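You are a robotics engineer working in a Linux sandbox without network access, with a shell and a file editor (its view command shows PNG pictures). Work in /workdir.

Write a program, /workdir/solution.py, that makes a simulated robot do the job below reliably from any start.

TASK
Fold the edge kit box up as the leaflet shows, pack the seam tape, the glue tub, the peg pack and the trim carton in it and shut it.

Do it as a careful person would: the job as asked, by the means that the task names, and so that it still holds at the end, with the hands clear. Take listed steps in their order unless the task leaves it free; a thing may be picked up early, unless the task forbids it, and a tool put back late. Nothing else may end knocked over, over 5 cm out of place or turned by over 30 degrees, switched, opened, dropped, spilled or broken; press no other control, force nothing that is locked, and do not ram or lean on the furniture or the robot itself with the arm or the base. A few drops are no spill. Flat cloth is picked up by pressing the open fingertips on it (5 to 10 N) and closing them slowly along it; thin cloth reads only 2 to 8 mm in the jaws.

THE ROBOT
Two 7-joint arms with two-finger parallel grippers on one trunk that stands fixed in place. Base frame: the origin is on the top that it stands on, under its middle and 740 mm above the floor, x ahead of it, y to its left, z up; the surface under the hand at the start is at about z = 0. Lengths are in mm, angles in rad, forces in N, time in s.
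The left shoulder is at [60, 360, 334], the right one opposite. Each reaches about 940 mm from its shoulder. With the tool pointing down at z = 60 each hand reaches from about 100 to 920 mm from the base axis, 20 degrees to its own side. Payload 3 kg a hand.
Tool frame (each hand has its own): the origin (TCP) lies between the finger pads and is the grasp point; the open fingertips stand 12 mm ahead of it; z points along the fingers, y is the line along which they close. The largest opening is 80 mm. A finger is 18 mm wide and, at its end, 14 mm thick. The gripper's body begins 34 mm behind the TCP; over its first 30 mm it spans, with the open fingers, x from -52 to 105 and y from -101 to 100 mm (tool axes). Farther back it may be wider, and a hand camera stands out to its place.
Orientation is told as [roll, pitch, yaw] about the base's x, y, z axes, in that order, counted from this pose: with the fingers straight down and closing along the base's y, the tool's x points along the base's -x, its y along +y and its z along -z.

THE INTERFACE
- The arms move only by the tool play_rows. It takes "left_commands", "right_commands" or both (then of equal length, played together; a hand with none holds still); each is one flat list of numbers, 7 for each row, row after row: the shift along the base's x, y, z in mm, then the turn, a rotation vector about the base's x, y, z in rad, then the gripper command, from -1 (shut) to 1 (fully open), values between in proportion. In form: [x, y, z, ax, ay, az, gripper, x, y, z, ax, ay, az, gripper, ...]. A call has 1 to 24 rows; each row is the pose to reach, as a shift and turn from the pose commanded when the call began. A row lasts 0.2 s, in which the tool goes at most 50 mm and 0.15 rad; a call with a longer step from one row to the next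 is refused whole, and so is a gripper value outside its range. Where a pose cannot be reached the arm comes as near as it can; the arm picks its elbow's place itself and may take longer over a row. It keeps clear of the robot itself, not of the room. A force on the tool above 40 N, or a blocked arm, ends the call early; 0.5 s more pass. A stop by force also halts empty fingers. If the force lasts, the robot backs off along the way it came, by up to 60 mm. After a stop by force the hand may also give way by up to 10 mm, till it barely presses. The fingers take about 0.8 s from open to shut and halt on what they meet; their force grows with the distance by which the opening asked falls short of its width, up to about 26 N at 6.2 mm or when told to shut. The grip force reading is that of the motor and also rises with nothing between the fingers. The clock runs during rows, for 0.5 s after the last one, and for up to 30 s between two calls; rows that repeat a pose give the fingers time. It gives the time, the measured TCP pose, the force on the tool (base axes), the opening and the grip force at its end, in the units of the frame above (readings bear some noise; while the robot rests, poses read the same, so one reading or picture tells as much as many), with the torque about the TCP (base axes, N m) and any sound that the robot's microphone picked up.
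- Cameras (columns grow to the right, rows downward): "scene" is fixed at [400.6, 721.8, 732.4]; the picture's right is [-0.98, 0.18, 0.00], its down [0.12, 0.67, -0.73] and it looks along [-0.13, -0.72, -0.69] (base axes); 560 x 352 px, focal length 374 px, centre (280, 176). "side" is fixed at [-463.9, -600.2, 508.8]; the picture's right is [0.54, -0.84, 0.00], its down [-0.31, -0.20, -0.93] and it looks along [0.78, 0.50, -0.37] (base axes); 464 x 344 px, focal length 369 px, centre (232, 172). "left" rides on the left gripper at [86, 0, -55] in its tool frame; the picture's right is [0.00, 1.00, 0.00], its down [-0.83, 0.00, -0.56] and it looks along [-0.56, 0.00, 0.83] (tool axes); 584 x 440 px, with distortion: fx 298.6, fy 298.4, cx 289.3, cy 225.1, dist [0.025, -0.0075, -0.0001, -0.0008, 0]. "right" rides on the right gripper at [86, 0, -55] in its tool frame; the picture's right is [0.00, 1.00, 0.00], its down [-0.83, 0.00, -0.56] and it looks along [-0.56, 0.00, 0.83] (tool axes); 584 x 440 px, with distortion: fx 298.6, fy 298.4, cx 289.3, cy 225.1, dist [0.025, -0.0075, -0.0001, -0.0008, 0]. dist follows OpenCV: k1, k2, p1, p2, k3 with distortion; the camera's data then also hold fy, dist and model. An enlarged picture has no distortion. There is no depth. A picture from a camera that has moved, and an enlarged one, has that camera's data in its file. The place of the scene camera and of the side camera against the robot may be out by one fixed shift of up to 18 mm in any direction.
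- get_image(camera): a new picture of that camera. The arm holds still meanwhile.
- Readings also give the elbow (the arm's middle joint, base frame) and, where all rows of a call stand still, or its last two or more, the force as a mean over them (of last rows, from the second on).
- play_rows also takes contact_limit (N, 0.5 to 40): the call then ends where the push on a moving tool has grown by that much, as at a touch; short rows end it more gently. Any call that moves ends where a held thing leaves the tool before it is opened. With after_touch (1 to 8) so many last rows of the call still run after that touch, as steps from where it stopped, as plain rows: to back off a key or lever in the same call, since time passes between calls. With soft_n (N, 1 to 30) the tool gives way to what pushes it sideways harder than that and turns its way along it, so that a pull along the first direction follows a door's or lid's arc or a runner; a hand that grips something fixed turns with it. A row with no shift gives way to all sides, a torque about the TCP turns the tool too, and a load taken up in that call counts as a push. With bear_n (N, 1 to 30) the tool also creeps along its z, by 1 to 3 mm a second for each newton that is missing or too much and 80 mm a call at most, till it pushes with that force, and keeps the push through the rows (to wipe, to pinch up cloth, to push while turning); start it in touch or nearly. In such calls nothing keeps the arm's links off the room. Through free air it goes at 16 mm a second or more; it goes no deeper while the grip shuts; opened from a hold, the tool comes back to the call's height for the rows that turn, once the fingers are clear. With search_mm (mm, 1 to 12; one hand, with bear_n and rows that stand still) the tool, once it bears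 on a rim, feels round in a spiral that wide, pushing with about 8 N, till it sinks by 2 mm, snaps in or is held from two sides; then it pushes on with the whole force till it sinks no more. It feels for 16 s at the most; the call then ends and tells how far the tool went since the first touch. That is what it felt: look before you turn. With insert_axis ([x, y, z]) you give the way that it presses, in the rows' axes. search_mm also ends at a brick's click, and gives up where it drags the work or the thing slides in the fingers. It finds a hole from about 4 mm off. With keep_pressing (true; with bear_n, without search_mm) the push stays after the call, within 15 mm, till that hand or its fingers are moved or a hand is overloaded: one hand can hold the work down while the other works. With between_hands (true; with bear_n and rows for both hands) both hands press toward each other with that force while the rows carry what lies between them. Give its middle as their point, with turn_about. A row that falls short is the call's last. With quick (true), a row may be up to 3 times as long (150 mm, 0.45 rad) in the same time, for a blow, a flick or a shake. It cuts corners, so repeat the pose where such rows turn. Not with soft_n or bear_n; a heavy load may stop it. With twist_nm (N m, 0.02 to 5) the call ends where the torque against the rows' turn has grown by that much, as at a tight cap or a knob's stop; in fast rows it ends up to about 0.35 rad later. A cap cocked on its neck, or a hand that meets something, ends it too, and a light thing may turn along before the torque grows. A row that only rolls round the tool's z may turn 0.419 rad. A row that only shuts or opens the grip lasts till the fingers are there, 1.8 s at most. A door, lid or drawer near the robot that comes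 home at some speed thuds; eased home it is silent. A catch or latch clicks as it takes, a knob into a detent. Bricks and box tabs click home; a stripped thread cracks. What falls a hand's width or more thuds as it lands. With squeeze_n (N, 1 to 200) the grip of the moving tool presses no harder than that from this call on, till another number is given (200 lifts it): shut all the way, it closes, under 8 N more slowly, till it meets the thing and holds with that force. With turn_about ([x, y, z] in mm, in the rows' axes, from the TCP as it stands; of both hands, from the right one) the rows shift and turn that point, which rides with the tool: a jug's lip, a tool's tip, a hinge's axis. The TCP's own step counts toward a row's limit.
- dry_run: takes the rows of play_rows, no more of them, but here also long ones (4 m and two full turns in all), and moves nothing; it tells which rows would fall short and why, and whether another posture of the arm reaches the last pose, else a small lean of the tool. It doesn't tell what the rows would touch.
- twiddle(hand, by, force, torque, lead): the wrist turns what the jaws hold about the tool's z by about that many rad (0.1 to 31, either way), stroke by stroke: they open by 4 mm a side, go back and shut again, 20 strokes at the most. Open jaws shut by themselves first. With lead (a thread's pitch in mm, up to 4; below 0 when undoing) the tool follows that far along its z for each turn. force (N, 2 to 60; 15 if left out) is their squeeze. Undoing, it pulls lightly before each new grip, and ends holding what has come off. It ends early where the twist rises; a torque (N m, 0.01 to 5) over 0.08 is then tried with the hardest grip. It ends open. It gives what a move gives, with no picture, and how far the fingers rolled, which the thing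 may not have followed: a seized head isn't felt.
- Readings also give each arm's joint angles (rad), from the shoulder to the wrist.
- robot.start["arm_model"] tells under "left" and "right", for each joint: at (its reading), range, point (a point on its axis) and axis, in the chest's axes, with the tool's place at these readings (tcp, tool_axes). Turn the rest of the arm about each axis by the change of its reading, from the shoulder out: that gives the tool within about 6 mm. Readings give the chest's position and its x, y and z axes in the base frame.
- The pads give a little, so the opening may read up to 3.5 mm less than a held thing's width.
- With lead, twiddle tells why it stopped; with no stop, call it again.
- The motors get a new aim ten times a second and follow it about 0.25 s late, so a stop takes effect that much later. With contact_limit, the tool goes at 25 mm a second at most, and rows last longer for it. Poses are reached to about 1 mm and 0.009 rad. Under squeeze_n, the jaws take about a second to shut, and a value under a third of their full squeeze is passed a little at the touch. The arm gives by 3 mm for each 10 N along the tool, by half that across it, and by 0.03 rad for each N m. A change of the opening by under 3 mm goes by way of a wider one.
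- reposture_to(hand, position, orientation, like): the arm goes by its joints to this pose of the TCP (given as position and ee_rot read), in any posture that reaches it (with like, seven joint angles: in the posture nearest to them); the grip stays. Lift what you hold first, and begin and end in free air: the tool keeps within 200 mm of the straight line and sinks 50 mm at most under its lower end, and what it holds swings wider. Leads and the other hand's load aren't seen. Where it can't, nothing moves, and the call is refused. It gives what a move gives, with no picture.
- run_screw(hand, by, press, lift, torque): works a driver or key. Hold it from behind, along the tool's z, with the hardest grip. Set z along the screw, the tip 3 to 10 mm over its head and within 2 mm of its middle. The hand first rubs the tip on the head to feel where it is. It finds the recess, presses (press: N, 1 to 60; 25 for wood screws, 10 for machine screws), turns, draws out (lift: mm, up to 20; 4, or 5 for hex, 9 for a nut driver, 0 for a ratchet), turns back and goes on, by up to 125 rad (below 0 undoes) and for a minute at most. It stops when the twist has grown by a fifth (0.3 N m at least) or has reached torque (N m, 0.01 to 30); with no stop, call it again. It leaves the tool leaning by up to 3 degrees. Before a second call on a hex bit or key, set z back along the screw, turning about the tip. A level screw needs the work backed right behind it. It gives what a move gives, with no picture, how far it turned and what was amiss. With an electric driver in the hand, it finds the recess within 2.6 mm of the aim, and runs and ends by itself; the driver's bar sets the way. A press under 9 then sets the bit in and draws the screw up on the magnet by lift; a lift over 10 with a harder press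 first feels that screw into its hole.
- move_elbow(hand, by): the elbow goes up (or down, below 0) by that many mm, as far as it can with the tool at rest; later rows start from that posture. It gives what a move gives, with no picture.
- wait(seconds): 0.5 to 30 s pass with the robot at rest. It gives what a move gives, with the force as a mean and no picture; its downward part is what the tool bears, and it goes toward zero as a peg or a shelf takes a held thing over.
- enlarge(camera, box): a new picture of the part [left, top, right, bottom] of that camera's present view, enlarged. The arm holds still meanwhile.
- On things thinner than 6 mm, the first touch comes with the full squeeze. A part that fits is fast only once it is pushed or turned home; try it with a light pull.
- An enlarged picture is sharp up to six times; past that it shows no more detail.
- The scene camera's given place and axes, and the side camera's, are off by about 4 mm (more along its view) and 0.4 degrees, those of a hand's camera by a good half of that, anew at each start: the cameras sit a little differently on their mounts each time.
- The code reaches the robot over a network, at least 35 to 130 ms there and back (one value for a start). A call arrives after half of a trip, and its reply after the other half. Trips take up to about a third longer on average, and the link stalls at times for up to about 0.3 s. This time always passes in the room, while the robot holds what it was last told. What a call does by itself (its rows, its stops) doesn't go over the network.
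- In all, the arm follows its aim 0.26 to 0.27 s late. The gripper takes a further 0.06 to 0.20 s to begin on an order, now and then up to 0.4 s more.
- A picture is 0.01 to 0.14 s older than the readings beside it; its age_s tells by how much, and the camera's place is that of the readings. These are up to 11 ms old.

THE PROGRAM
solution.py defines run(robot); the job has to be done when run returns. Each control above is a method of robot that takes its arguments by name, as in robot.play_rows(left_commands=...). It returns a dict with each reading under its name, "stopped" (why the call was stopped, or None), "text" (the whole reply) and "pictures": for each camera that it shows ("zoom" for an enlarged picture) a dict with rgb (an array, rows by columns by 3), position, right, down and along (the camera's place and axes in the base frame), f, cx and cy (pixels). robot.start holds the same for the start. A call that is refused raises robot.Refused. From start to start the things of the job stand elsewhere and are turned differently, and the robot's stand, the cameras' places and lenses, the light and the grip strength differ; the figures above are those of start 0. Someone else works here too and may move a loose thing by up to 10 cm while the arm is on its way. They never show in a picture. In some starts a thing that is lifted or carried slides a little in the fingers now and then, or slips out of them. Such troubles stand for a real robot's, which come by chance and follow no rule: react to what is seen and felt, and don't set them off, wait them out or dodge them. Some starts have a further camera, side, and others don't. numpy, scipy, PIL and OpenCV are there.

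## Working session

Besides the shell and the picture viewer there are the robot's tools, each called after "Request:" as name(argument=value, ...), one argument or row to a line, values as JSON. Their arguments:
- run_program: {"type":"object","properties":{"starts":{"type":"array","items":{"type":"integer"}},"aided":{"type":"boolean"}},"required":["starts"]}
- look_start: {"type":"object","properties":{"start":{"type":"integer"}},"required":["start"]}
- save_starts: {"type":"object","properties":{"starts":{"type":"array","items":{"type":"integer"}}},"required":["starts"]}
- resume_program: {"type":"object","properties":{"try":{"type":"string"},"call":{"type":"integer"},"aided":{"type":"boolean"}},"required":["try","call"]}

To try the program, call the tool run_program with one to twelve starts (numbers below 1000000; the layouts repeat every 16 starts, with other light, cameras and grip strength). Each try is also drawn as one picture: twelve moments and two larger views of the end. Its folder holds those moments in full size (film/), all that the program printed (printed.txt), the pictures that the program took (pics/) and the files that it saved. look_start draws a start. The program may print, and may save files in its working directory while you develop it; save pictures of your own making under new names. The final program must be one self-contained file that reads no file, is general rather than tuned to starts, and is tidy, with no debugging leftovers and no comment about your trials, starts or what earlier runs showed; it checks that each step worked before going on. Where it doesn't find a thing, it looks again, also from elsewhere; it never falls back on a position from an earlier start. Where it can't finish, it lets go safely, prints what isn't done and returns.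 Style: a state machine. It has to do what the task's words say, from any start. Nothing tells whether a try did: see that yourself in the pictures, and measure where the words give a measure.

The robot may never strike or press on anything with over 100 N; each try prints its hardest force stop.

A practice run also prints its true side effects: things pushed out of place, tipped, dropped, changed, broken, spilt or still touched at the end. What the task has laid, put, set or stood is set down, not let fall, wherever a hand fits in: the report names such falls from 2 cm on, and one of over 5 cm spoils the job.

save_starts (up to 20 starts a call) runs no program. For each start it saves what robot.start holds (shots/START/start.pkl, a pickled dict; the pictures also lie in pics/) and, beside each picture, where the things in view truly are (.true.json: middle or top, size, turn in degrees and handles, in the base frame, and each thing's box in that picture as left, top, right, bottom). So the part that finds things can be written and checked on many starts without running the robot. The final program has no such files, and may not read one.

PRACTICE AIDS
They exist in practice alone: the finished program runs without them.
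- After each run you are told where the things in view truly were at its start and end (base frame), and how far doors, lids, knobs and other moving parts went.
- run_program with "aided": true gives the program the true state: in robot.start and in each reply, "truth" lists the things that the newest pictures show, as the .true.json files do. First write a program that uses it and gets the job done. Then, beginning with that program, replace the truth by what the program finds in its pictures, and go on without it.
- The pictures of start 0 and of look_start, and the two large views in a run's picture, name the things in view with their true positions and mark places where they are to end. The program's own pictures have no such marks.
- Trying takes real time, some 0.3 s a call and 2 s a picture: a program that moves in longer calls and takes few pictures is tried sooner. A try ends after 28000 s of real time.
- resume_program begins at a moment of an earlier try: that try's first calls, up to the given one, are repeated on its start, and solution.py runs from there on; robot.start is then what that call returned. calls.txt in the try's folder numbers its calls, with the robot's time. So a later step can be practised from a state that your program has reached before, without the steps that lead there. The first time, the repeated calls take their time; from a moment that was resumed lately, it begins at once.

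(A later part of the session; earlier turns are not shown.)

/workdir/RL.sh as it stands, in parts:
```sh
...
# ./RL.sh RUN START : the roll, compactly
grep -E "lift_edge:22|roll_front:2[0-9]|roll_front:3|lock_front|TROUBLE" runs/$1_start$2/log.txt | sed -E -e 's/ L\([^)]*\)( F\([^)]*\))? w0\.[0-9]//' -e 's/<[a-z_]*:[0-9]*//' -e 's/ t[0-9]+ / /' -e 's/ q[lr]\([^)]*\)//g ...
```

```bash
cd /workdir && cat src/50_folding.py
```

```text
# ---------------------------------------------------------------- folding

# The places of the box at which both hands reach what a step needs.
SIDE_AT = {'left': Frame(292, -25, 3), 'right': Frame(264, -48, 0)}
HALFWAY_AT = Frame(278, -150, 12)
EAR_AT = Frame(267, -52, 12)
FRONT_AT = Frame(273, -18, 27)
BACK_AT = Frame(278, -195, -6)
WING_AT = Frame(325, -100, 33)
PACK_AT = Frame(316, -60, -10)

SPRING_BACK = 0.58   # a crease comes to rest at this share of the angle that it was held at
EAR_SPLAY = -16.0    # creasing a side wall leaves its ears at this angle
FLAT = 9.0           # a lid that slopes less than this counts as lying on the table
LID_PUSH = 3.5       # the packed box slides this far while its lid is pushed over
SLOTS = (0, -75.2, 0)

# The stages of rolling the front wall: its angle, that of the wall top, and the hand's yaw and lean.
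ROLL = ((17, 20, 90, 4), (20, 27, 90, 16), (25, 35, 90, 16), (31, 45, 90, 16), (36, 54, 90, 16), (38, 62, 125, 10),
        (54, 70, 125, 8), (68, 72, 125, 4), (80, 68, 125, 0), (78, 70, 155, -8), (76, 72, 180, -18))

# The stages of closing it, with the hand astride: y and z of the inner pad's tip, the opening and the lean.
PUSH_UPRIGHT = ((-58, 67, 80, 33), (-56, 68, 62, 36), (-55, 69, 50, 38), (-50, 71, 50, 38), (-45.3, 72.5, 50, 38))
PRESS_IN = ((-46, 64, 46, 31), (-47, 54, 41, 22), (-48, 45, 38, 10), (-50, 36, 35, 5), (-54, 24, 32, 0))


class Rake:
    """Two open fingers side by side that lift a flat panel by its edge and fold it.

    In its frame the hinge runs along y and x points to the panel's edge. Finger 1 leads, on the side `lead`.
    """

    def __init__(self, frame, length, opening, lead, yaw=180):
        self.frame, self.length, self.opening, self.lead = frame, length, opening, lead
        self.upright = turn_z(yaw) @ TOOL_DOWN
        self.half = opening / 2 + FINGER_THICK

    def corner(self, finger):
        return self.upright.T @ (-FINGER_HALF, finger * self.lead * self.half, -TIP)

    def pose(self, finger, p, yaw=0.0, roll=0.0, lean=0.0):
        R = turn_z(yaw * self.lead) @ turn((1, 0, 0), roll * self.lead) @ turn((0, 1, 0), lean) @ self.upright
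        return self.frame.put(p, self.frame.Q @ R, self.opening, self.corner(finger))

    def where(self, finger, pose):
        return self.frame.local(pose.p + pose.R @ self.corner(finger))

    def against(self, angle, offset, most_lean):
        """The pose that holds the panel at that angle; the hinge lies `offset` farther out than was seen."""
        lean = np.interp(angle, (60, 138), (0, most_lean))
        overlap = np.interp(angle, (45, 85), (5, 10))
        edge = self.length * heading(angle) + CARD / 2 * heading(angle - 90)
        x, z = edge - overlap * heading(max(angle, 90 + lean) if angle > 90 + lean else 90 - lean)
        return self.pose(0, (x + offset, 0, z + CARD / 2), lean=lean)


def slot_grip(box, height, opening=None):
    return box.put(np.add(SLOTS, (0, 0, height)), box.tool(90, 35, 90), opening, FAR_EDGE)


def astride_front(box, y, z, opening, lean=0.0):
    """The right hand astride the front wall, with the tip of its inner pad at that y and z."""
    return box.put((54.5, y, z), box.tool(180, lean, -85), opening, (0, -opening / 2, TIP))


def on_front(box, tilt, gap=0.0):
    """The shut right hand with its fingertips on the front wall of the tray, which is tipped back by that angle."""
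    y, z = (81.5, CARD / 2) + (164.5 + gap) * heading(180 - tilt) + 32 * heading(90 - tilt)
    return box.put((66, y, z), box.tool(90, 20, 0), 0, FAR_EDGE)


def lid_point(wall, lid, along, flap=0.0, out=0.0):
    """y and z of a point on the outside of the lid, or of the flap if it lies `out` from the flap's hinge."""
    last = wall + lid + (flap if out else 0)
    return ((81.5, CARD / 2) + 49 * heading(wall) + along * heading(wall + lid) + out * heading(last)
            + CARD / 2 * heading(last - 90))


def on_top(box, y, z):
    return box.put((-15, y, z), box.tool(-90, 28, 90), 40)


def from_behind(box, x, place, lean, opening):
    """The left hand behind the lid with its fingers side by side and their front edge at that y and z."""
    return box.put((x, *place), box.tool(-90, lean, 90), opening, FAR_EDGE)


class Folder:
    """The steps that fold and shut the box."""

    def __init__(self, arms, bench):
        self.arms, self.bench = arms, bench

    # -- holding and carrying

    def hold_down(self, hand, x, y, R):
        box = self.bench.box
        self.arms.move(hand, box.put((x, y, 30), R, 0), box.put((x, y, 15), R))
        if not self.arms.move(hand, box.put((x, y, -5), R), contact_limit=3, step=2):
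            raise Trouble('the holding hand finds nothing to press on')
        self.arms.bear(hand, 25, 4, keep_pressing=True)

    def side_grip(self, box, hand, side, lean, height=24.0, opening=0.0):
        y = -45 if hand == 'right' else 25
        return box.put((86.5 * SIDE[side], y, height), box.tool(90 * SIDE[hand], lean, -90 * SIDE[hand]), opening)

    def check_pinch(self, hand, what):
        if not 0.8 < self.arms.width(hand) < 5:
            raise Trouble(f'the {what} is not between the fingers')

    def hold_side(self, hand, side, lean):
        box, slant = self.bench.box, 25 * cos(self.bench.angle(side + ' side'))
        grip = self.side_grip(box, hand, side, lean)
        astride = moved(grip, box.Q[:, 0] * SIDE[side] * slant, 36)
        self.arms.travel(**{hand: raised(astride, 60)})
        self.arms.move(hand, astride, step=15)
        self.arms.move(hand, *[grip] * 5, squeeze_n=FULL_SQUEEZE)
        self.check_pinch(hand, side + ' side')

    def carry(self, hand, side, lean, goal):
        self.arms.move(hand, self.side_grip(goal, hand, side, lean, 24.5), step=11, spin=2.3, carrying=True)
        self.check_pinch(hand, side + ' side')
        self.bench.box = goal

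    def let_go(self, hand):
        self.arms.stay(hand, 3, 32)

    def carry_blank(self, hand, goal):
        """Carry the flat blank with a fingertip's edge in each of its two slots."""
        arms, box = self.arms, self.bench.box
        arms.travel(**{hand: slot_grip(box, 110, 80), OTHER[hand]: ASIDE[OTHER[hand]]})
        self.bench.glance()
        box = self.bench.box
        arms.settle(hand, slot_grip(box, 8), step=25)
        arms.move(hand, slot_grip(box, -3), contact_limit=3, step=1)
        arms.bear(hand, 4, 3)
        arms.stay(hand, 4, 0, squeeze_n=15)
        if not 52 < arms.width(hand) < 62:
            raise Trouble('the fingers missed the slots')
        slots = box.point(SLOTS) * (0, 2 / 3, 0) + goal.point(SLOTS) * (1, 1 / 3, 0)
        straightened = Frame(*slots[:2], goal.yaw).child(0, -SLOTS[1])
        arms.move(hand, slot_grip(box, 3), step=2)
        arms.move(hand, slot_grip(straightened, 3), slot_grip(goal, 3), step=10, spin=2.3, carrying=True)
        arms.move(hand, slot_grip(goal, 1), step=2)
        arms.stay(hand, 3, 80)
        self.bench.box = goal
        self.bench.look()

    def bring(self, goal):
        """See to it that the box stands at the goal."""
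        def is_within(distance, angle):
            return np.linalg.norm(bench.box.o - goal.o) < distance and abs(bench.box.yaw - goal.yaw) < angle

        bench = self.bench
        if is_within(9, 2.5):
            return bench.box
        if bench.angle('left side') < 60:
            if shoulder_room('right', slot_grip(bench.box, 110)) < -15:
                self.carry_blank('left', HALFWAY_AT)
            self.carry_blank('right', goal)
        else:
            if goal is not PACK_AT and bench.angle('back wall') < 20:
                hand, side, leans = 'left', 'left', (15, 15)
                self.arms.travel(right=ASIDE['right'])
            elif bench.clearance(self.side_grip(bench.box, 'right', 'right', 18)) > 1:
                hand, side, leans = 'right', 'right', (18, 18)
            else:
                hand, side, leans = 'right', 'left', (20, 2)
            self.hold_side(hand, side, leans[0])
            self.carry(hand, side, leans[1], goal)
            self.let_go(hand)
            bench.look()
        if not is_within(15, 4):
            raise Trouble('the box did not come along')
        return bench.box

    # -- creasing a flat panel

    def lift_edge(self, hand, rake, lifts):
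        """Bear against the panel's cut edge and take it up by friction, one finger after the other.

        `lifts` lists the angle, force and pace of each stage. Gives how much farther out the edge lay than was seen.
        """
        arms, out, length, y = self.arms, rake.frame.Q[:, 0], rake.length, rake.lead * rake.half
        rise = max(4.5, length / 14)
        yaw, roll = math.degrees(2.7 / rake.half), math.degrees(0.51 * rise / rake.half) - 0.5
        inward = (-out).tolist()
        arms.move(hand, rake.pose(1, (length + 6, y, 30), yaw), rake.pose(1, (length + 6, y, 7), yaw))
        arms.settle(hand, rake.pose(1, (length + 4, y, 1), yaw, -0.5), step=1.5)
        if not arms.shift(hand, -11 * out, step=0.8, contact_limit=2.5):
            raise Trouble('the finger finds no edge')
        arms.stay(hand, 5, bear_n=8, insert_axis=inward)
        spot = rake.where(1, arms.pose(hand)) + (0, 0, rise)
        arms.move(hand, rake.pose(1, spot, yaw, roll), rake.pose(1, spot, 0, roll),
                  step=1, spin=48 / rake.half, bear_n=8, insert_axis=inward)
        spot = rake.where(-1, arms.pose(hand))
        arms.move(hand, rake.pose(-1, spot, -yaw, roll), step=1, spin=54 / rake.half, bear_n=8, insert_axis=inward)
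        angle = math.degrees(rise / length)
        for goal, force, pace in lifts:
            arc = [length * (heading(a) - heading(angle)) for a in np.linspace(angle, goal, 5)[1:]]
            arms.move(hand, *[moved(arms.aim[hand], x * out - z * DOWN) for x, z in arc],
                      step=pace, bear_n=force, insert_axis=inward)
            angle = goal
            if force > 6.5 and arms.force(hand) @ out < 1.2:
                raise Trouble('the edge slipped off the finger')
        return rake.where(-1, arms.pose(hand))[0] - length * cos(angle - 2) - CARD / 2 * sin(angle)

    def crease(self, name, hand, rake, holder, top, lean, lifts=((14, 13, 1.2), (35, 13, 1.8))):
        """Fold a panel over to the angle `top` and let it spring back, while the other hand holds the box down."""
        arms, bench = self.arms, self.bench
        x, y, R = holder
        arms.travel(**{OTHER[hand]: bench.box.put((x, y, 85), R, 0), hand: rake.pose(0, (rake.length + 10, 0, 70))})
        self.hold_down(OTHER[hand], x, y, R)
        bench.hoped[name] = SPRING_BACK * top
        if bench.angle(name) < 10:
            start, offset = 45, self.lift_edge(hand, rake, lifts)
        else:
            start, offset = bench.angle(name), 0.0
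            arms.move(hand, rake.against(start, 12, lean), step=10)
        arms.move(hand, *[rake.against(a, offset, lean) for a in np.linspace(start, top, 20)], step=5)
        arms.wait(5.5)
        arms.move(hand, *[rake.against(a, offset, lean) for a in np.linspace(top, 0.44 * top, 6)], step=8)
        bench.look()

    def fold_side(self, side):
        box, s = self.bring(SIDE_AT[side]), SIDE[side]
        rake = Rake(box.child(86.5 * s, -12, 90 - 90 * s), 49, 54, -s, yaw=0)
        holder = (-50 * s, 35, box.tool(0, 11, 125) if s > 0 else box.tool(-158, 19, 52))
        self.bench.hoped = {f'{side} {end} ear': EAR_SPLAY for end in ('front', 'back')}
        self.crease(side + ' side', 'right', rake, holder, 150, 22, ((14, 11, 1.3), (35, 12, 2)))
        self.bench.expect(side + ' side', 76, 100)

    def fold_flap(self):
        """Left well short of square, the flap will spring against the front wall and keep the lid down."""
        box = self.bring(BACK_AT)
        self.crease('flap', 'left', Rake(box.child(0, 283.4, 90), 40, 80, 1), (3, 165, box.tool(93, 14, -118)), 95, 20)
        self.bench.expect('flap', 40, 75)
        self.bench.settled.add('flap')

    def fold_wing(self, side):
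        box, s = self.bring(BACK_AT if side == 'left' else WING_AT), SIDE[side]
        rake = Rake(box.child(81.5 * s, 220, 90 - 90 * s), 40, 44, s)
        holder = (-45 * s, 164, box.tool(45, 10, -125) if s > 0 else box.tool(160, 7, 180))
        self.crease(side + ' wing', 'left', rake, holder, 156, 20 if s > 0 else 14)
        self.bench.expect(side + ' wing', 82, 102)
        self.bench.settled.add(side + ' wing')

    # -- the ears

    def turn_ear(self, hand, side, top):
        """Sweep the ear at that hand's end of the side wall round to the angle `top` and let it spring back."""
        arms, box, sx, sy = self.arms, self.bench.box, SIDE[side], -SIDE[hand]

        def pose(angle, gap=0.0):
            along, normal = np.array([-sx * sin(angle), sy * cos(angle)]), np.array([sx * cos(angle), sy * sin(angle)])
            radius = np.interp(angle, *((0, 60, 90), (40, 44, 48)) if angle <= 90 else ((90, 130), (35.7, 40)))
            x, y = (86.5 * sx, 78.5 * sy) + radius * along + (CARD / 2 + gap) * normal
            R = box.tool(-90 * sy, np.interp(angle, (0, 100), (0, 20)), 90 * sy)
            R = turn((0, 1, 0), np.interp(angle, (0, 70), (8, 0)) * (sx < 0)) @ R
            return box.put((x, y, 30), R, 45, (-FINGER_HALF, sx * sy * (22.5 + FINGER_THICK * (angle > 90)), TIP))

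        arms.travel(**{hand: raised(pose(EAR_SPLAY, 12), 55)})
        arms.move(hand, pose(EAR_SPLAY, 12), step=20)
        self.bench.hoped[f'{side} {"back" if sy > 0 else "front"} ear'] = SPRING_BACK * top
        arms.move(hand, *[pose(a) for a in np.linspace(EAR_SPLAY, top, 33)], step=6)
        arms.wait(4)
        arms.move(hand, *[pose(a) for a in np.linspace(top, 0.44 * top, 8)], step=10)
        arms.rise(100, [hand])

    def fold_front_ear(self, side):
        self.hold_side('left', side, 15)
        self.carry('left', side, 15, EAR_AT if side == 'right' else FRONT_AT)
        self.bench.glance()
        self.turn_ear('right', side, 140)
        self.let_go('left')
        self.bench.look()
        self.bench.expect(side + ' front ear', 60, 100)

    def fold_back_ears(self):
        self.hold_side('right', 'right', 15)
        self.carry('right', 'right', 15, BACK_AT)
        self.bench.glance()
        for side in HANDS:
            self.turn_ear('left', side, 156)
        self.let_go('right')
        self.bench.look()
        for side in HANDS:
            self.bench.expect(side + ' back ear', 60, 100)

    # -- the front wall

    def roll_front(self, box):
        """Raise the front wall over the ears with one finger and roll the inner wall over into the box.

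        The wall top's crease is bent first, while the ears are not yet in its way. The finger drags the wall up
        by friction, which it loses when it twists, so the hand turns only before and after that.
        """
        def bending(wall, top, yaw, lean, gap=0.0):
            last = wall + top + 10
            y, z = ((-81.5 - gap, CARD / 2) + 49 * heading(180 - wall) + 6.9 * heading(180 - wall - top)
                    + 49.8 * heading(180 - last) + CARD / 2 * heading(270 - last)
                    - np.interp(last, (45, 130), (4, 7)) * heading(180 - max(last, 90 + lean)))
            return box.put((46, y, z), box.tool(yaw, lean, 60 + yaw / 3), 80, (-FINGER_HALF, -40 - FINGER_THICK, TIP))

        arms, bench, holder = self.arms, self.bench, box.tool(-180, 15, 90)
        wall, top = bench.angle('front wall'), bench.angle('wall top') + bench.angle('inner wall') - 10
        rake = Rake(box.child(-6.3, -81.5, -90), 105.5, 80, -1)
        flat = 2 * wall + top < 20
        start = rake.pose(0, (113, 0, 70)) if flat else raised(bending(wall, top, 125, 8, 25), 20)
        arms.travel(left=box.put((-35, 52, 75), holder, 0), right=start)
        self.hold_down('left', -35, 52, holder)
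        if flat:
            gap, stages = 2.5 + self.lift_edge('right', rake, ((8, 7, 1.5), (19, 6, 2.2), (30, 4.5, 2.5))), ROLL
        else:
            gap, stages = 0.0, [(wall, top, 125, 8), *(stage for stage in ROLL[5:] if stage[0] > min(wall, 67))]
            arms.move('right', bending(wall, top, 125, 8, 15), step=10)
        arms.move('right', *[bending(*stage, gap) for stage in stages], step=4.5, spin=5)
        for stages in (PUSH_UPRIGHT, PRESS_IN):
            arms.move('right', *[astride_front(box, *stage) for stage in stages], step=2, spin=3)
        arms.sync('left')
        arms.move('left', *[moved(arms.aim['left'], box.Q @ by) for by in ((0, 3, 20), (-15, 40, 22))], step=15)
        arms.move('right', astride_front(box, -59, 22, 27), astride_front(box, -59, 9.5, 27), step=2.5)

    def lock_front(self, box):
        """Pinch the inner wall against the outer one and press its tabs home into the slots."""
        arms = self.arms
        arms.shut('right')
        for _ in range(10):
            if arms.width('right') > 9.8:
                arms.wait(1.5)
        if not 6 < arms.width('right') < 11:
            raise Trouble('the inner wall does not close up to the front wall')
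        for squeeze in (12, 8, 6, 6, 6):
            arms.bear('right', 29, 12, squeeze_n=squeeze)
            if arms.tip('right')[2] < 7.2:
                break
        y = box.local(arms.tip('right'))[1] + 2
        arms.stay('right', 4, 28)
        arms.rise(80, ['right'])
        arms.shut('right')
        arms.move('right', *[box.put((30, y, z), box.tool(180)) for z in (68, 60)], step=10)
        arms.move('right', box.put((30, y, 45), box.tool(180)), contact_limit=3, step=2)
        for force in (10, 20, 28):
            arms.bear('right', force, 6)
        if not 50 < arms.tip('right')[2] < 53:
            raise Trouble('the tabs are not in their slots')
        arms.move('right', *[box.put((30, y - back, z), box.tool(180)) for back, z in ((0, 65), (60, 85))], step=20)
        arms.home(['right'])

    def fold_front(self):
        box = self.bring(FRONT_AT)
        self.bench.hoped = dict(TRAY)
        if sum(map(self.bench.angle, ('front wall', 'wall top', 'inner wall'))) < 170:
            self.roll_front(box)
        else:
            self.arms.travel(left=ASIDE['left'], right=astride_front(box, -52, 75, 56))
            stages = ((-52, 44, 56), (-52, 36, 44), (-54, 24, 36), (-59, 22, 27), (-59, 9.5, 27))
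            self.arms.move('right', *[astride_front(box, *stage) for stage in stages], step=2.5)
        self.lock_front(box)
        self.bench.folds.update(TRAY)
        self.bench.settled |= set(TRAY)
        self.bench.look()

    # -- the back wall and the lid

    def tip_tray(self, box, angles):
        """Swing the tray through those angles by a finger that bears on its front wall toward the back crease."""
        arms = self.arms
        for start, end in zip(angles, angles[1:]):
            arc = [on_front(box, angle).p - on_front(box, start).p for angle in np.linspace(start, end, 4)[1:]]
            inward = box.Q @ (0, *heading(-(start + end) / 2))
            arms.move('right', *[moved(arms.aim['right'], by) for by in arc],
                      step=4, bear_n=8, insert_axis=inward.tolist())
            if np.linalg.norm(arms.pose('right').p - on_front(box, end).p) > 12:
                raise Trouble('the finger slipped off the front wall')

    def check_lid(self, low, high):
        self.bench.look()
        if not low <= self.bench.lid_slope() <= high:
            raise Trouble(f'the lid slopes at {self.bench.lid_slope():.0f} degrees')

    def lay_lid_down(self):
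        """Press a lid that stands in the air back onto the table."""
        box, wall = self.bring(BACK_AT), self.bench.angle('back wall')
        way = [box.put((0, *lid_point(angle, 0, 70)), box.tool(-90), 0) for angle in np.linspace(wall + 15, 3, 5)]
        self.hold_side('right', 'right', 15)
        self.arms.travel(left=raised(way[0], 90))
        self.arms.move('left', *way, step=8)
        self.bench.hoped = {'back wall': 3.0, 'lid': 0.0}
        self.arms.wait(5)
        self.arms.move('left', *way[::-1], step=14)
        self.let_go('right')
        self.check_lid(-6, FLAT)

    def fold_back_wall(self):
        """Fold the back wall square, and open it again so that the flap and the wings can be creased on the table.

        Lifting the flat lid would only bend the lid's own crease, so the lid is held down and the tray is tipped.
        """
        if self.bench.lid_slope() > FLAT:
            self.lay_lid_down()
        arms, box = self.arms, self.bring(BACK_AT)
        holder = box.tool(-90, 12, 90)
        arms.travel(left=box.put((30, 245, 85), holder, 0), right=raised(on_front(box, 0, 12), 55))
        self.hold_down('left', 30, 245, holder)
        arms.move('right', on_front(box, 0, 8), step=15)
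        if not arms.feel('right', on_front(box, 0, -6), 2.5, step=2):
            raise Trouble('the finger finds no front wall')
        self.bench.hoped = {'back wall': 30.0, 'lid': 0.0}
        self.tip_tray(box, (0, 0, 8, 20, 36, 54, 72, 90, 72, 54, 36, 20, 8, 0))
        arms.wait(4)
        arms.move('right', on_front(box, 0, 12), step=4)
        self.check_lid(-6, FLAT)

    def lift_lid(self):
        """Take the lid up off the table by its right wing, so that a finger gets behind it."""
        def grip(wall, lid, tilt, opening=0.0, off=0.0):
            y, z = lid_point(wall, lid, 120) + (33.5 + off) * heading(wall + lid + 90)
            return box.put((81.5, y, z), box.tool(-90, tilt, -90), opening, (0, 0, 0))

        arms, box, slope = self.arms, self.bring(WING_AT), self.bench.lid_slope()
        self.hold_side('right', 'left', 23)
        arms.travel(left=grip(slope, 0, 9, 32, 55))
        arms.move('left', grip(slope, 0, 9, 32), step=20)
        arms.stay('left', 5, 0, squeeze_n=14)
        self.check_pinch('left', 'wing')
        self.bench.hoped = {'back wall': 20.0, 'lid': 0.0}
        way = [grip(*stage) for stage in ((12, 1, 11), (21, 2, 14), (32, 3, 19), (44, 3, 22), (57, 4, 26), (70, 4, 30))]
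        arms.move('left', *way, step=7)
        arms.wait(5)
        arms.move('left', *way[-2:0:-1], step=8)
        self.let_go('left')
        arms.move('left', grip(21, 2, 14, 32, 60), step=20)
        self.let_go('right')
        self.check_lid(FLAT, 70)

    def raise_lid(self):
        """Push the lid from behind till the back wall stands upright. Gives the way by which the left hand came."""
        def at_rim(wall, lid):
            return from_behind(box, np.interp(wall + lid, (30, 66), (-38, -10)),
                               lid_point(wall, lid, 153) - 14 * heading(70), 20, 60)

        def on_back(wall, lid, along, lean):
            return from_behind(box, -10, lid_point(wall, lid, along), lean, 60)

        box, wall, lid = self.bench.box, self.bench.angle('back wall'), self.bench.angle('lid')
        self.hold_side('right', 'right', 27)
        slanted = ((wall, lid), (22, 4), (32, 6), (44, 10), (53, 13))
        way = [at_rim(*stage) for stage in slanted if wall + lid <= sum(stage) < 70]
        upright = ((60, 20, 136, 22), (70, 22, 128, 22), (85, 22, 115, 22), (90, 25, 105, 24))
        way += [on_back(*stage) for stage in upright if sum(stage[:2]) > min(110, wall + lid - 15)]
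        way.insert(0, moved(way[0], 25 * box.Q[:, 1]))
        self.arms.travel(left=moved(way[0], box.Q @ (0, 10, 90)))
        self.arms.move('left', way[0], step=25)
        self.arms.move('left', *way[1:], step=11)
        return way

    def raise_back_wall(self):
        box = self.bring(PACK_AT)
        way = self.raise_lid()
        self.bench.hoped = {'back wall': 38.0, 'lid': 8.0}
        self.arms.wait(3)
        self.arms.move('left', *way[-2:1:-1], moved(way[2], 30 * box.Q[:, 1]), step=14)
        self.arms.rise(220, ['left'])
        self.let_go('right')
        self.check_lid(FLAT, 130)

    def tuck_flap(self):
        """Swing the lid over and steer its flap in behind the front wall. Gives the place of the box.

        A lid that is creased already is too limp to raise the back wall; then the wall is pushed and the flap pulled.
        """
        def at_front(place):
            return box.put((35, *place), box.tool(90, 33, -68), 0, FAR_EDGE)

        def on_flap(lid, flap):
            return at_front(lid_point(90, lid, 153, flap, 24))

        def on_lid(lid):
            return from_behind(box, -15, lid_point(90, lid, 94), 24, 50)

        def at_back(*place):
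            return from_behind(box, -10, place, 22, 40)

        arms, bench, box = self.arms, self.bench, self.bring(PACK_AT)
        lid, flap = bench.angle('lid'), bench.angle('flap') + 4
        limp = lid > 32
        if limp:
            self.hold_side('right', 'right', 27)
            arms.travel(left=at_back(160, 130))
            arms.move('left', at_back(145, 40), at_back(83.5, 40), step=8)
        else:
            self.raise_lid()
            arms.move('left', on_lid(37), step=8)
        self.let_go('right')
        arms.move('right', box.put((86.5, -70, 72), box.tool(90, 28, -90)), at_front((-125, 110)), step=20)
        if limp:
            box = box.child(0, -LID_PUSH)
            arms.move('right', at_front((-115, 170)), raised(on_flap(lid - 6, flap), 10), step=20)
            arms.move('right', *[on_flap(angle, flap) for angle in np.linspace(lid - 6, 67, 5)], step=5)
        else:
            arms.move('left', on_lid(48), on_lid(58), on_lid(66), step=7)
            box = box.child(0, -LID_PUSH)
            arms.move('right', moved(on_flap(67, flap), box.Q @ (0, -8, 14)), step=20)
            arms.move('right', on_flap(67, flap), step=4)
            arms.move('left', moved(arms.aim['left'], box.Q @ (0, 10, 20)), at_back(95, 90), at_back(92, 36), step=20)
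        arms.move('left', at_back(83.5, 36), step=4)
        bench.hoped = {'back wall': 88.0, 'lid': 92.0, 'flap': 87.0}
        stages = ((69, 68), (70, 80), (70, 92), (70, 105), (74, 104), (77, 101))
        arms.move('right', *[on_flap(*stage) for stage in stages], step=2.5)
        arms.bear('right', 10, 4, keep_pressing=True)
        arms.move('left', at_back(100, 36), at_back(100, 100), on_top(box, 18, 96), step=20)
        arms.move('left', on_top(box, 12, 72), on_top(box, 11, 66), step=3)
        arms.sync('right')
        arms.move('right', *[moved(arms.aim['right'], box.Q @ by) for by in ((0, -3, 6), (0, -50, 40))], step=6)
        return box

    def shut_lid(self):
        """The flap has to spring against the front wall before the lid goes down, or it lands on what is packed."""
        arms, bench, box = self.arms, self.bench, self.bench.box
        if bench.angle('back wall') + bench.angle('lid') < 165:
            box = self.tuck_flap()
        else:
            arms.travel(left=on_top(box, 11, 100))
        arms.settle('left', on_top(box, 11, 66), step=10)
        arms.move('left', on_top(box, 9, 55), step=2)
        arms.wait(3)
        blocked = arms.force('left')[2] > 6
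        arms.shift('left', -15 * DOWN, step=2)
        bench.look()
        if blocked or bench.angle('lid') < 80 or not bench.is_shut():
            raise Trouble('the lid does not stay shut')
```

```bash
cd /workdir && for d in runs/090_start*; do echo "# $d"; grep "lift_edge:22<roll_front\|roll_front:25<" $d/log.txt | sed -e 's/L([^R]*R(/R(/' -e 's/<[a-z_]*:[0-9]*//g' | cut -c1-150 | tail -n +3; done 2>&1 | head -90
```

```text
# runs/090_start224
252 t466 lift_edge:22   R(-6.1,-183.7,49.8) F(1.1,-0.9,-0.4) w80.0 | IW=8 WT=9 FW=21 (272.6,-16.9,27.0)
253 t472 roll_front:25   R(7.3,-139.5,85.1) F(0.9,-2.8,1.5) w80.0 | IW=12 WT=63 FW=38 (272.6,-16.9,27.1)
254 t477 roll_front:25   R(46.9,-97.8,56.9) F(-0.9,-1.7,2.7) w80.0 | RFE=90 WT=70 IW=9 FW=81 LS=83 RS=83 LFE=89 (272.7,-17.0,27.2)
255 t478 roll_front:25   R(51.1,-98.5,55.9) F(-1.0,-0.3,2.6) w80.0 | WT=69 (272.7,-16.9,27.3)
# runs/090_start225
220 t408 lift_edge:22   R(-6.9,-184.1,49.0) F(-0.5,-0.9,-0.3) w79.7 | IW=9 WT=10 FW=20 (273.2,-17.1,27.7)
221 t413 roll_front:25   R(8.8,-140.3,85.0) F(2.6,-2.6,1.1) w79.8 | IW=12 WT=66 FW=35 (273.0,-17.0,27.6)
222 t418 roll_front:25   R(48.9,-98.7,57.3) F(0.3,-0.3,1.8) w79.7 | RFE=88 WT=72 IW=9 FW=78 LS=83 RS=83 LFE=88 (273.2,-17.0,27.4)
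223 t419 roll_front:25   R(52.4,-99.6,55.4) F(-0.3,0.1,1.9) w79.8 |  (273.3,-17.1,27.5)
# runs/090_start226
234 t465 lift_edge:22   R(-7.6,-184.2,50.3) w79.7 | WT=9 FW=21 (273.1,-17.9,27.3)
235 t471 roll_front:25   R(7.1,-139.1,85.5) F(1.6,-3.0,2.0) w79.7 | IW=13 WT=66 FW=36 (273.0,-17.8,27.3)
236 t476 roll_front:25   R(47.7,-99.0,57.1) F(-1.7,-0.8,1.2) w79.7 | RFE=87 WT=76 IW=8 FW=76 LS=84 RS=84 LFE=87 (272.9,-18.0,27.3)
237 t477 roll_front:25   R(51.6,-99.5,55.5) F(0.8,-0.5,3.0) w79.7 |  (273.1,-18.0,27.2)
# runs/090_start227
249 t481 lift_edge:22   R(-8.9,-184.1,51.2) F(-0.5,-1.3,-0.2) w80.0 | IW=9 WT=10 FW=20 (273.2,-17.9,27.1)
250 t486 roll_front:25   R(6.3,-139.0,86.3) F(1.1,-2.2,0.5) w80.1 | IW=11 WT=68 FW=35 (273.3,-17.8,27.2)
251 t492 roll_front:25   R(49.0,-98.3,56.5) F(-0.1,-1.1,-0.3) w80.1 | IW=2 WT=44 FW=26 LS=85 RS=85 (273.2,-17.6,27.2)
252 t493 roll_front:25   R(51.5,-98.5,55.7) w80.1 |  (273.4,-17.7,27.2)
278 t557 roll_front:25   R(6.9,-113.2,81.6) F(-0.5,-1.9,1.1) w79.8 | IW=7 WT=71 FW=57 LS=84 RFE=84 LFE=84 (273.2,-16.9,27.4)
279 t562 roll_front:25   R(53.3,-99.1,55.1) F(-0.7,1.4,2.9) w79.9 | RFE=89 WT=68 FW=82 LFE=88 (273.2,-16.7,27.4)
# runs/090_start228
308 t554 lift_edge:22   R(-6.2,-184.7,49.9) F(-0.2,-3.7,-0.4) w80.0 | IW=9 WT=10 FW=19 (272.8,-16.1,27.4)
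309 t560 roll_front:25   R(8.2,-140.6,84.1) F(2.1,-2.3,1.2) w80.0 | IW=12 WT=67 FW=35 (272.6,-16.3,27.2)
310 t565 roll_front:25   R(49.3,-99.4,58.2) F(-2.2,0.0,2.5) w79.9 | RFE=88 WT=72 IW=8 FW=78 LS=83 RS=83 LFE=88 (272.6,-16.1,27.2)
311 t566 roll_front:25   R(52.7,-99.6,56.2) F(-0.3,-0.4,1.0) w80.0 |  (272.6,-16.0,27.3)
# runs/090_start229
242 t453 lift_edge:22   R(-7.1,-184.5,49.5) F(0.1,-1.4,-1.1) w79.5 | IW=9 WT=10 FW=20 (274.0,-17.7,27.3)
243 t458 roll_front:25   R(7.5,-139.7,85.9) F(2.6,-2.1,0.8) w79.5 | IW=13 WT=65 FW=36 (274.0,-17.8,27.4)
244 t463 roll_front:25   R(48.2,-98.3,57.5) F(-1.3,-0.9,1.2) w79.7 | RFE=87 WT=74 IW=9 FW=77 LS=83 RS=83 LFE=87 (273.9,-17.9,27.5)
245 t464 roll_front:25   R(53.3,-99.2,55.8) F(1.1,-0.5,2.5) w79.7 |  (273.8,-18.1,27.4)
# runs/090_start230
219 t419 lift_edge:22   R(-6.4,-184.0,50.9) F(0.5,-2.4,0.0) w79.9 | IW=9 WT=10 FW=20 (272.3,-17.4,27.1)
220 t425 roll_front:25   R(7.9,-139.5,84.9) F(1.3,-1.8,1.3) w80.0 | IW=12 WT=67 FW=35 (272.3,-17.3,27.1)
221 t430 roll_front:25   R(47.8,-98.6,56.9) F(0.4,-0.0,2.3) w79.9 | RFE=87 WT=76 IW=8 FW=75 LS=84 RS=83 LFE=87 (272.3,-17.5,27.0)
222 t431 roll_front:25   R(52.0,-98.4,55.2) F(0.9,-0.7,2.1) w79.8 |  (272.3,-17.4,27.1)
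# runs/090_start231
199 t381 lift_edge:22   R(-6.6,-184.6,49.4) F(-0.7,-0.8,-0.3) w79.7 | IW=9 WT=10 FW=20 (274.9,-19.2,26.7)
200 t386 roll_front:25   R(8.5,-140.0,85.6) F(1.3,-2.7,1.7) w80.1 | IW=12 WT=66 FW=35 (274.8,-19.1,26.7)
201 t392 roll_front:25   R(48.2,-99.7,56.6) F(-1.4,-0.8,1.3) w80.1 | RFE=87 WT=77 IW=8 FW=75 LS=84 RS=83 LFE=87 (274.9,-19.2,26.6)
202 t392 roll_front:25   R(52.2,-98.7,54.7) F(0.8,-0.4,2.6) w80.2 | FW=76 (274.8,-19.2,26.7)
# runs/090_start232
266 t524 lift_edge:22   R(-5.5,-184.7,50.7) F(0.0,-2.8,0.3) w79.7 | IW=8 WT=10 FW=20 (272.9,-17.9,27.4)
267 t529 roll_front:25   R(8.4,-139.5,85.1) F(1.9,-1.8,1.1) w79.7 | IW=13 WT=66 FW=36 (273.0,-17.9,27.5)
268 t534 roll_front:25   R(50.2,-98.5,57.3) F(-0.7,-0.5,2.2) w79.7 | RFE=87 WT=74 IW=8 FW=76 LS=84 RS=83 LFE=87 (273.3,-18.1,27.5)
269 t535 roll_front:25   R(53.8,-98.8,55.6) F(-0.9,-0.3,1.8) w79.7 |  (273.3,-18.1,27.5)
# runs/090_start233
259 t489 lift_edge:22   R(-6.5,-183.8,49.6) F(-0.1,-2.8,-0.6) w79.9 | IW=8 WT=10 FW=20 (272.2,-16.1,27.7)
260 t495 roll_front:25   R(7.9,-139.2,85.6) F(1.5,-2.5,2.3) w80.0 | IW=12 WT=61 FW=40 RS=86 (272.3,-16.0,27.6)
261 t500 roll_front:25   R(48.0,-97.9,57.1) F(-1.3,0.5,3.0) w80.0 | RFE=91 WT=67 IW=9 FW=83 LS=83 RS=83 LFE=90 (272.4,-16.1,27.8)
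262 t501 roll_front:25   R(52.2,-98.7,55.5) F(-0.6,-0.9,1.5) w80.0 |  (272.4,-16.1,27.8)
# runs/090_start234
252 t471 lift_edge:22   R(-8.7,-183.6,49.8) F(0.4,-3.4,0.7) w79.8 | IW=9 WT=10 FW=21 (273.9,-19.0,26.8)
253 t476 roll_front:25   R(7.1,-138.5,85.4) F(2.2,-2.5,1.3) w79.9 | IW=13 WT=64 FW=38 RS=87 (273.9,-18.9,27.0)
254 t482 roll_front:25   R(47.2,-98.4,57.5) F(-1.5,-1.2,2.8) w79.8 | RFE=88 WT=69 IW=8 FW=81 LS=84 RS=84 LFE=88 (273.9,-19.1,27.0)
255 t483 roll_front:25   R(52.0,-99.5,56.0) F(-0.7,0.5,3.0) w79.9 |  (273.9,-19.2,26.9)
# runs/090_start243
262 t504 lift_edge:22   R(-7.3,-184.1,50.4) F(-0.5,-2.0,-0.2) w80.0 | IW=8 WT=9 FW=21 (273.3,-17.8,27.2)
263 t510 roll_front:25   R(7.1,-138.8,86.5) F(1.5,-2.3,1.3) w80.0 | IW=13 WT=64 FW=37 (273.4,-17.6,27.2)
264 t515 roll_front:25   R(47.2,-98.9,57.4) F(-2.1,0.2,2.4) w80.0 | RFE=88 WT=73 IW=9 FW=77 LS=84 LFE=88 RS=83 (273.2,-17.8,27.2)
265 t516 roll_front:25   R(51.4,-98.3,55.9) F(-1.7,-0.7,2.4) w80.0 |  (273.3,-17.8,27.2)
```

```bash
cd /workdir && grep -l "TROUBLE in roll and lock" runs/0[3-9]*_start*/log.txt | wc -l; grep -H "TROUBLE in roll and lock" runs/0[4-9]*_start*/log.txt | cut -c1-190; grep -l "roll_front" runs/0[4-9]*_start*/log.txt | wc -l; grep -H "Could not roll" runs/0[3-9]*_start*/printed.txt | cut -c1-200 | tail -12
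```

```text
35
runs/062_start11/log.txt:*** TROUBLE in roll and lock the front wall: the edge slipped off the finger
runs/062_start11/log.txt:*** TROUBLE in roll and lock the front wall: the edge slipped off the finger
runs/064_start11/log.txt:*** TROUBLE in roll and lock the front wall: a pose is out of reach
runs/064_start15/log.txt:*** TROUBLE in roll and lock the front wall: a pose is out of reach
runs/064_start3/log.txt:*** TROUBLE in roll and lock the front wall: a pose is out of reach
runs/064_start7/log.txt:*** TROUBLE in roll and lock the front wall: the tabs are not in their slots
runs/065_start11/log.txt:*** TROUBLE in roll and lock the front wall: stopped in row 8 (right hand): the force on the tool passed its limit at 43 N (the readings are from after the stop) (ha
runs/068_start10/log.txt:*** TROUBLE in roll and lock the front wall: the tabs are not in their slots
runs/068_start6/log.txt:*** TROUBLE in roll and lock the front wall: the inner wall does not close up to the front wall
runs/069_start0/log.txt:*** TROUBLE in roll and lock the front wall: stopped in row 4 (right hand): the force on the tool passed its limit at 45 N (the readings are from after the stop); the
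runs/069_start0/log.txt:*** TROUBLE in roll and lock the front wall: the front wall stands at 48 degrees
runs/069_start0/log.txt:*** TROUBLE in roll and lock the front wall: the front wall stands at 48 degrees
runs/069_start0/log.txt:*** TROUBLE in roll and lock the front wall: the front wall stands at 48 degrees
runs/069_start13/log.txt:*** TROUBLE in roll and lock the front wall: stopped in row 5 (right hand): the force on the tool passed its limit at 42 N (the readings are from after the stop); th
runs/069_start13/log.txt:*** TROUBLE in roll and lock the front wall: the front wall stands at 46 degrees
runs/069_start13/log.txt:*** TROUBLE in roll and lock the front wall: the front wall stands at 46 degrees
runs/069_start13/log.txt:*** TROUBLE in roll and lock the front wall: the front wall stands at 46 degrees
runs/069_start2/log.txt:*** TROUBLE in roll and lock the front wall: stopped in row 2 (right hand): the force on the tool passed its limit at 40 N (the readings are from after the stop); the
runs/069_start2/log.txt:*** TROUBLE in roll and lock the front wall: the front wall stands at 53 degrees
runs/069_start2/log.txt:*** TROUBLE in roll and lock the front wall: the front wall stands at 53 degrees
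runs/069_start2/log.txt:*** TROUBLE in roll and lock the front wall: the front wall stands at 53 degrees
runs/069_start8/log.txt:*** TROUBLE in roll and lock the front wall: stopped in row 7 (left hand): the arm was blocked (arm near the robot's body); the commanded pose is now the measured one
runs/071_start18/log.txt:*** TROUBLE in roll and lock the front wall: a pose is out of reach
runs/071_start21/log.txt:*** TROUBLE in roll and lock the front wall: FORCED
runs/071_start26/log.txt:*** TROUBLE in roll and lock the front wall: FORCED
runs/071_start26/log.txt:*** TROUBLE in roll and lock the front wall: FORCED
runs/071_start26/log.txt:*** TROUBLE in roll and lock the front wall: FORCED
runs/071_start27/log.txt:*** TROUBLE in roll and lock the front wall: a pose is out of reach
runs/071_start28/log.txt:*** TROUBLE in roll and lock the front wall: the inner wall does not close up to the front wall
runs/071_start31/log.txt:*** TROUBLE in roll and lock the front wall: the inner wall does not close up to the front wall
runs/075_start208/log.txt:*** TROUBLE in roll and lock the front wall: a pose is out of reach
runs/075_start208/log.txt:*** TROUBLE in roll and lock the front wall: stopped in row 4 (right hand): the force on the tool passed its limit at 40 N (the readings are from after the stop); t
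runs/075_start208/log.txt:*** TROUBLE in roll and lock the front wall: stopped in row 5 (left hand): the force on the tool passed its limit at 40 N (the readings are from after the stop); th
runs/075_start208/log.txt:*** TROUBLE in roll and lock the front wall: stopped in row 5 (right hand): the force on the tool passed its limit at 40 N (the readings are from after the stop); t
runs/075_start210/log.txt:*** TROUBLE in roll and lock the front wall: a pose is out of reach
runs/075_start210/log.txt:*** TROUBLE in roll and lock the front wall: the finger finds no edge
runs/075_start210/log.txt:*** TROUBLE in roll and lock the front wall: the inner wall does not close up to the front wall
runs/075_start210/log.txt:*** TROUBLE in roll and lock the front wall: the finger finds no edge
runs/075_start211/log.txt:*** TROUBLE in roll and lock the front wall: a pose is out of reach
runs/075_start211/log.txt:*** TROUBLE in roll and lock the front wall: stopped in row 5 (right hand): the force on the tool passed its limit at 40 N (the readings are from after the stop) (h
runs/075_start211/log.txt:*** TROUBLE in roll and lock the front wall: the inner wall does not close up to the front wall
runs/075_start211/log.txt:*** TROUBLE in roll and lock the front wall: stopped in row 2 (right hand): the force on the tool passed its limit at 44 N (the readings are from after the stop); t
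runs/075_start212/log.txt:*** TROUBLE in roll and lock the front wall: stopped in row 5 (right hand): the force on the tool passed its limit at 47 N (the readings are from after the stop); t
runs/075_start212/log.txt:*** TROUBLE in roll and lock the front wall: stopped in row 5 (right hand): the force on the tool passed its limit at 40 N (the readings are from after the stop); t
runs/075_start212/log.txt:*** TROUBLE in roll and lock the front wall: stopped in row 5 (right hand): the force on the tool passed its limit at 40 N (the readings are from after the stop); t
runs/075_start214/log.txt:*** TROUBLE in roll and lock the front wall: stopped in row 4 (right hand): the force on the tool passed its limit at 43 N (the readings are from after the stop); t
runs/075_start214/log.txt:*** TROUBLE in roll and lock the front wall: stopped in row 4 (right hand): the force on the tool passed its limit at 40 N (the readings are from after the stop); t
runs/075_start214/log.txt:*** TROUBLE in roll and lock the front wall: stopped in row 5 (right hand): the force on the tool passed its limit at 42 N (the readings are from after the stop); t
runs/075_start214/log.txt:*** TROUBLE in roll and lock the front wall: stopped in row 5 (right hand): the force on the tool passed its limit at 48 N (the readings are from after the stop); t
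runs/075_start215/log.txt:*** TROUBLE in roll and lock the front wall: stopped in row 5 (right hand): the force on the tool passed its limit at 43 N (the readings are from after the stop); t
runs/075_start215/log.txt:*** TROUBLE in roll and lock the front wall: stopped in row 5 (right hand): the force on the tool passed its limit at 40 N (the readings are from after the stop); t
runs/075_start215/log.txt:*** TROUBLE in roll and lock the front wall: stopped in row 5 (right hand): the force on the tool passed its limit at 40 N (the readings are from after the stop) (h
runs/075_start216/log.txt:*** TROUBLE in roll and lock the front wall: stopped in row 5 (right hand): the force on the tool passed its limit at 46 N (the readings are from after the stop); t
runs/075_start216/log.txt:*** TROUBLE in roll and lock the front wall: stopped in row 5 (right hand): the force on the tool passed its limit at 40 N (the readings are from after the stop); t
runs/075_start216/log.txt:*** TROUBLE in roll and lock the front wall: stopped in row 5 (right hand): the force on the tool passed its limit at 40 N (the readings are from after the stop) (h
runs/075_start216/log.txt:*** TROUBLE in roll and lock the front wall: stopped in row 4 (left hand): the force on the tool passed its limit at 63 N (the readings are from after the stop) (ha
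runs/075_start218/log.txt:*** TROUBLE in roll and lock the front wall: a pose is out of reach
runs/075_start218/log.txt:*** TROUBLE in roll and lock the front wall: the inner wall does not close up to the front wall
runs/075_start218/log.txt:*** TROUBLE in roll and lock the front wall: the finger finds no edge
runs/075_start218/log.txt:*** TROUBLE in roll and lock the front wall: the inner wall does not close up to the front wall
runs/075_start219/log.txt:*** TROUBLE in roll and lock the front wall: stopped in row 5 (right hand): the force on the tool passed its limit at 40 N (the readings are from after the stop); t
runs/075_start219/log.txt:*** TROUBLE in roll and lock the front wall: stopped in row 5 (left hand): the force on the tool passed its limit at 40 N (the readings are from after the stop); th
runs/075_start219/log.txt:*** TROUBLE in roll and lock the front wall: stopped in row 5 (right hand): the force on the tool passed its limit at 40 N (the readings are from after the stop); t
runs/075_start220/log.txt:*** TROUBLE in roll and lock the front wall: a pose is out of reach
runs/075_start220/log.txt:*** TROUBLE in roll and lock the front wall: the inner wall does not close up to the front wall
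runs/075_start220/log.txt:*** TROUBLE in roll and lock the front wall: the inner wall does not close up to the front wall
runs/075_start220/log.txt:*** TROUBLE in roll and lock the front wall: the inner wall does not close up to the front wall
runs/076_start214/log.txt:*** TROUBLE in roll and lock the front wall: stopped in row 11 (right hand): the force on the tool passed its limit at 41 N (the readings are from after the stop); 
runs/078_start210/log.txt:*** TROUBLE in roll and lock the front wall: the inner wall does not close up to the front wall
runs/078_start216/log.txt:*** TROUBLE in roll and lock the front wall: the inner wall does not close up to the front wall
runs/078_start220/log.txt:*** TROUBLE in roll and lock the front wall: the inner wall does not close up to the front wall
runs/079_start214/log.txt:*** TROUBLE in roll and lock the front wall: FORCED
runs/079_start223/log.txt:*** TROUBLE in roll and lock the front wall: FORCED
runs/090_start227/log.txt:*** TROUBLE in roll and lock the front wall: stopped in row 19 (right hand): the force on the tool passed its limit at 42 N (the readings are from after the stop); 
81
runs/075_start219/printed.txt:Could not roll and lock the front wall: stopped in row 5 (right hand): the force on the tool passed its limit at 40 N (the readings are from after the stop); the commande
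runs/075_start220/printed.txt:Could not roll and lock the front wall: a pose is out of reach.
runs/075_start220/printed.txt:Could not roll and lock the front wall: the inner wall does not close up to the front wall.
runs/075_start220/printed.txt:Could not roll and lock the front wall: the inner wall does not close up to the front wall.
runs/075_start220/printed.txt:Could not roll and lock the front wall: the inner wall does not close up to the front wall.
runs/076_start214/printed.txt:Could not roll and lock the front wall: stopped in row 11 (right hand): the force on the tool passed its limit at 41 N (the readings are from after the stop); the command
runs/078_start210/printed.txt:Could not roll and lock the front wall: the inner wall does not close up to the front wall.
runs/078_start216/printed.txt:Could not roll and lock the front wall: the inner wall does not close up to the front wall.
runs/078_start220/printed.txt:Could not roll and lock the front wall: the inner wall does not close up to the front wall.
runs/079_start214/printed.txt:Could not roll and lock the front wall: FORCED.
runs/079_start223/printed.txt:Could not roll and lock the front wall: FORCED.
runs/090_start227/printed.txt:Could not roll and lock the front wall: stopped in row 19 (right hand): the force on the tool passed its limit at 42 N (the readings are from after the stop); the command
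```

```bash
cd /workdir && for d in runs/090_start22[4-8] runs/090_start233; do echo "# $d"; grep "roll_front:27<" $d/log.txt | sed -e 's/L([^R]*R(/R(/' -e 's/<[a-z_]*:[0-9]*//g' | cut -c1-130; done 2>&1 | head -40; sed -n 1,60p dev.py | cut -c1-160
```

```text
# runs/090_start224
256 t483 roll_front:27   R(52.5,-66.5,57.8) F(1.6,-0.8,0.5) w50.5 | RFE=95 WT=56 IW=5 FW=89 LFE=94 (272.6,-16.9,27.2)
257 t487 roll_front:27   R(54.0,-68.9,26.2) F(0.0,3.6,2.8) w32.9 | RFE=90 IW=41 WT=98 FW=88 LS=90 RS=90 LFE=90 (272.8,-16.9,27.0)
# runs/090_start225
224 t424 roll_front:27   R(53.7,-66.3,57.8) F(0.6,-1.2,1.1) w49.9 | RFE=93 WT=59 IW=5 FW=88 LFE=93 (273.4,-16.9,27.6)
225 t429 roll_front:27   R(54.7,-69.0,25.1) F(-0.4,2.7,3.5) w32.4 | RFE=90 IW=43 WT=97 LS=90 RS=90 LFE=90 (273.4,-17.1,27.6)
# runs/090_start226
238 t482 roll_front:27   R(52.9,-66.4,57.6) F(0.1,-1.8,1.0) w49.5 | RFE=91 IW=6 WT=61 FW=86 LFE=91 (273.2,-17.9,27.2)
239 t486 roll_front:27   R(53.3,-68.7,25.9) F(-1.6,3.3,3.5) w32.3 | RFE=90 IW=42 WT=97 FW=88 LS=90 RS=90 LFE=90 (273.3,-17.7,27.1)
# runs/090_start227
253 t497 roll_front:27   R(53.0,-95.6,66.0) F(0.6,-1.4,0.2) w58.6 | IW=-0 WT=34 LS=84 FW=46 RS=84 (272.1,-10.9,30.0) tilt1 STOP st
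280 t566 roll_front:27   R(53.9,-65.9,56.7) F(-0.2,-1.7,1.2) w50.2 | RFE=96 WT=56 IW=5 FW=91 LFE=96 (273.1,-16.8,27.5)
281 t571 roll_front:27   R(54.3,-68.6,24.8) F(-0.6,2.7,2.7) w32.2 | RFE=90 IW=43 WT=97 FW=88 LS=90 RS=90 LFE=90 (273.2,-16.9,27.6)
# runs/090_start228
312 t571 roll_front:27   R(53.5,-66.4,58.1) F(-0.0,-0.9,1.4) w49.6 | RFE=93 WT=59 IW=5 FW=87 LFE=93 (272.8,-16.2,27.3)
313 t575 roll_front:27   R(54.9,-70.1,25.6) F(-0.5,2.7,3.7) w32.0 | RFE=90 IW=44 WT=97 LS=90 RS=90 LFE=90 (272.7,-16.1,27.5)
# runs/090_start233
263 t506 roll_front:27   R(53.6,-66.3,58.3) F(0.0,0.1,1.6) w51.6 | RFE=94 WT=55 IW=6 FW=89 RS=84 LFE=94 (272.3,-16.1,27.6)
264 t511 roll_front:27   R(54.2,-69.6,25.7) F(-0.8,2.8,3.4) w32.3 | RFE=90 IW=43 WT=97 FW=88 LS=90 RS=90 LFE=90 (272.5,-16.1,27.6)


# ================================================================ development logging (not part of the final program)
import pickle, time, sys, base64, zlib, traceback
np.set_printoptions(precision=1, suppress=True, linewidth=220)
D_ = dict(n=0, t=0.0, known={}, things={}, t0=time.time(), box=None, job=None, pics=[], cpu=0.0, tilt=0, notes=[])
LOG_ = open('log.txt', 'w')
QLOG_ = open('joints.txt', 'w')
RENAME_ = {'lid flap': 'flap', 'left lid wing': 'left wing', 'right lid wing': 'right wing'}
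RESUME_ = None
STOP_AT_ = None
PATCH_ = lambda job: None


def log(*a):
    print(*a, file=LOG_, flush=True)


def ab_(n):
    return 'LID' if n == 'lid' else 'FL' if n == 'flap' else ''.join(w[0] for w in n.split()).upper()


def v_(v, d=1):
    return '(' + ','.join(f'{x:.{d}f}' for x in v) + ')'


def fr_(f):
    return f'({f.o[0]:.1f},{f.o[1]:.1f},{f.yaw:.1f})'


def remember_(reply):
    truth = reply.get('truth') or []
    changed = {}
    for x in truth:
        if 'now' in x:
            n = RENAME_.get(x['name'][13:], x['name'][13:])
            if abs(D_['known'].get(n, 0) - x['now']) >= 1:
                changed[n] = x['now']
            D_['known'][n] = x['now']
        elif 'centre' in x:
            D_['things'][x['name']] = x
    b = [x for x in truth if x['name'] == 'edge kit box']
    if b:
        box = Frame(*b[0]['centre'][:2], b[0]['yaw'])
        D_['tilt'] = b[0]['tilt']
        C = {'right side': (111, 0), 'left side': (-111, 0), 'front wall': (0, -106), 'back wall': (0, 106), 'lid': (0, 207),
             'wall top': (0, -134), 'flap': (0, 303.4)}
        T = panel_frames(D_['known'])
        a, w = [(0, 0)], [b[0]['centre'][:2]]
        for x in truth:
            n = RENAME_.get(x['name'][13:], x['name'][13:])
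            if n in C and (n not in ('lid', 'flap') or any(y['name'].endswith('back wall') for y in truth)):
                a.append((T[n][0] @ [*C[n], 1.5] + T[n][1])[:2]); w.append(x['centre'][:2])
        if len(a) > 3:
            a, w = np.array(a, float), np.array(w, float)
            a0, w0 = a - a.mean(0), w - w.mean(0)
            yaw = math.degrees(math.atan2((a0[:, 0] * w0[:, 1] - a0[:, 1] * w0[:, 0]).sum(), (a0 * w0).sum()))
            box = Frame(*(w.mean(0) - turn_z(yaw)[:2, :2] @ a.mean(0)), yaw)
        D_['box'] = box
    return changed
```

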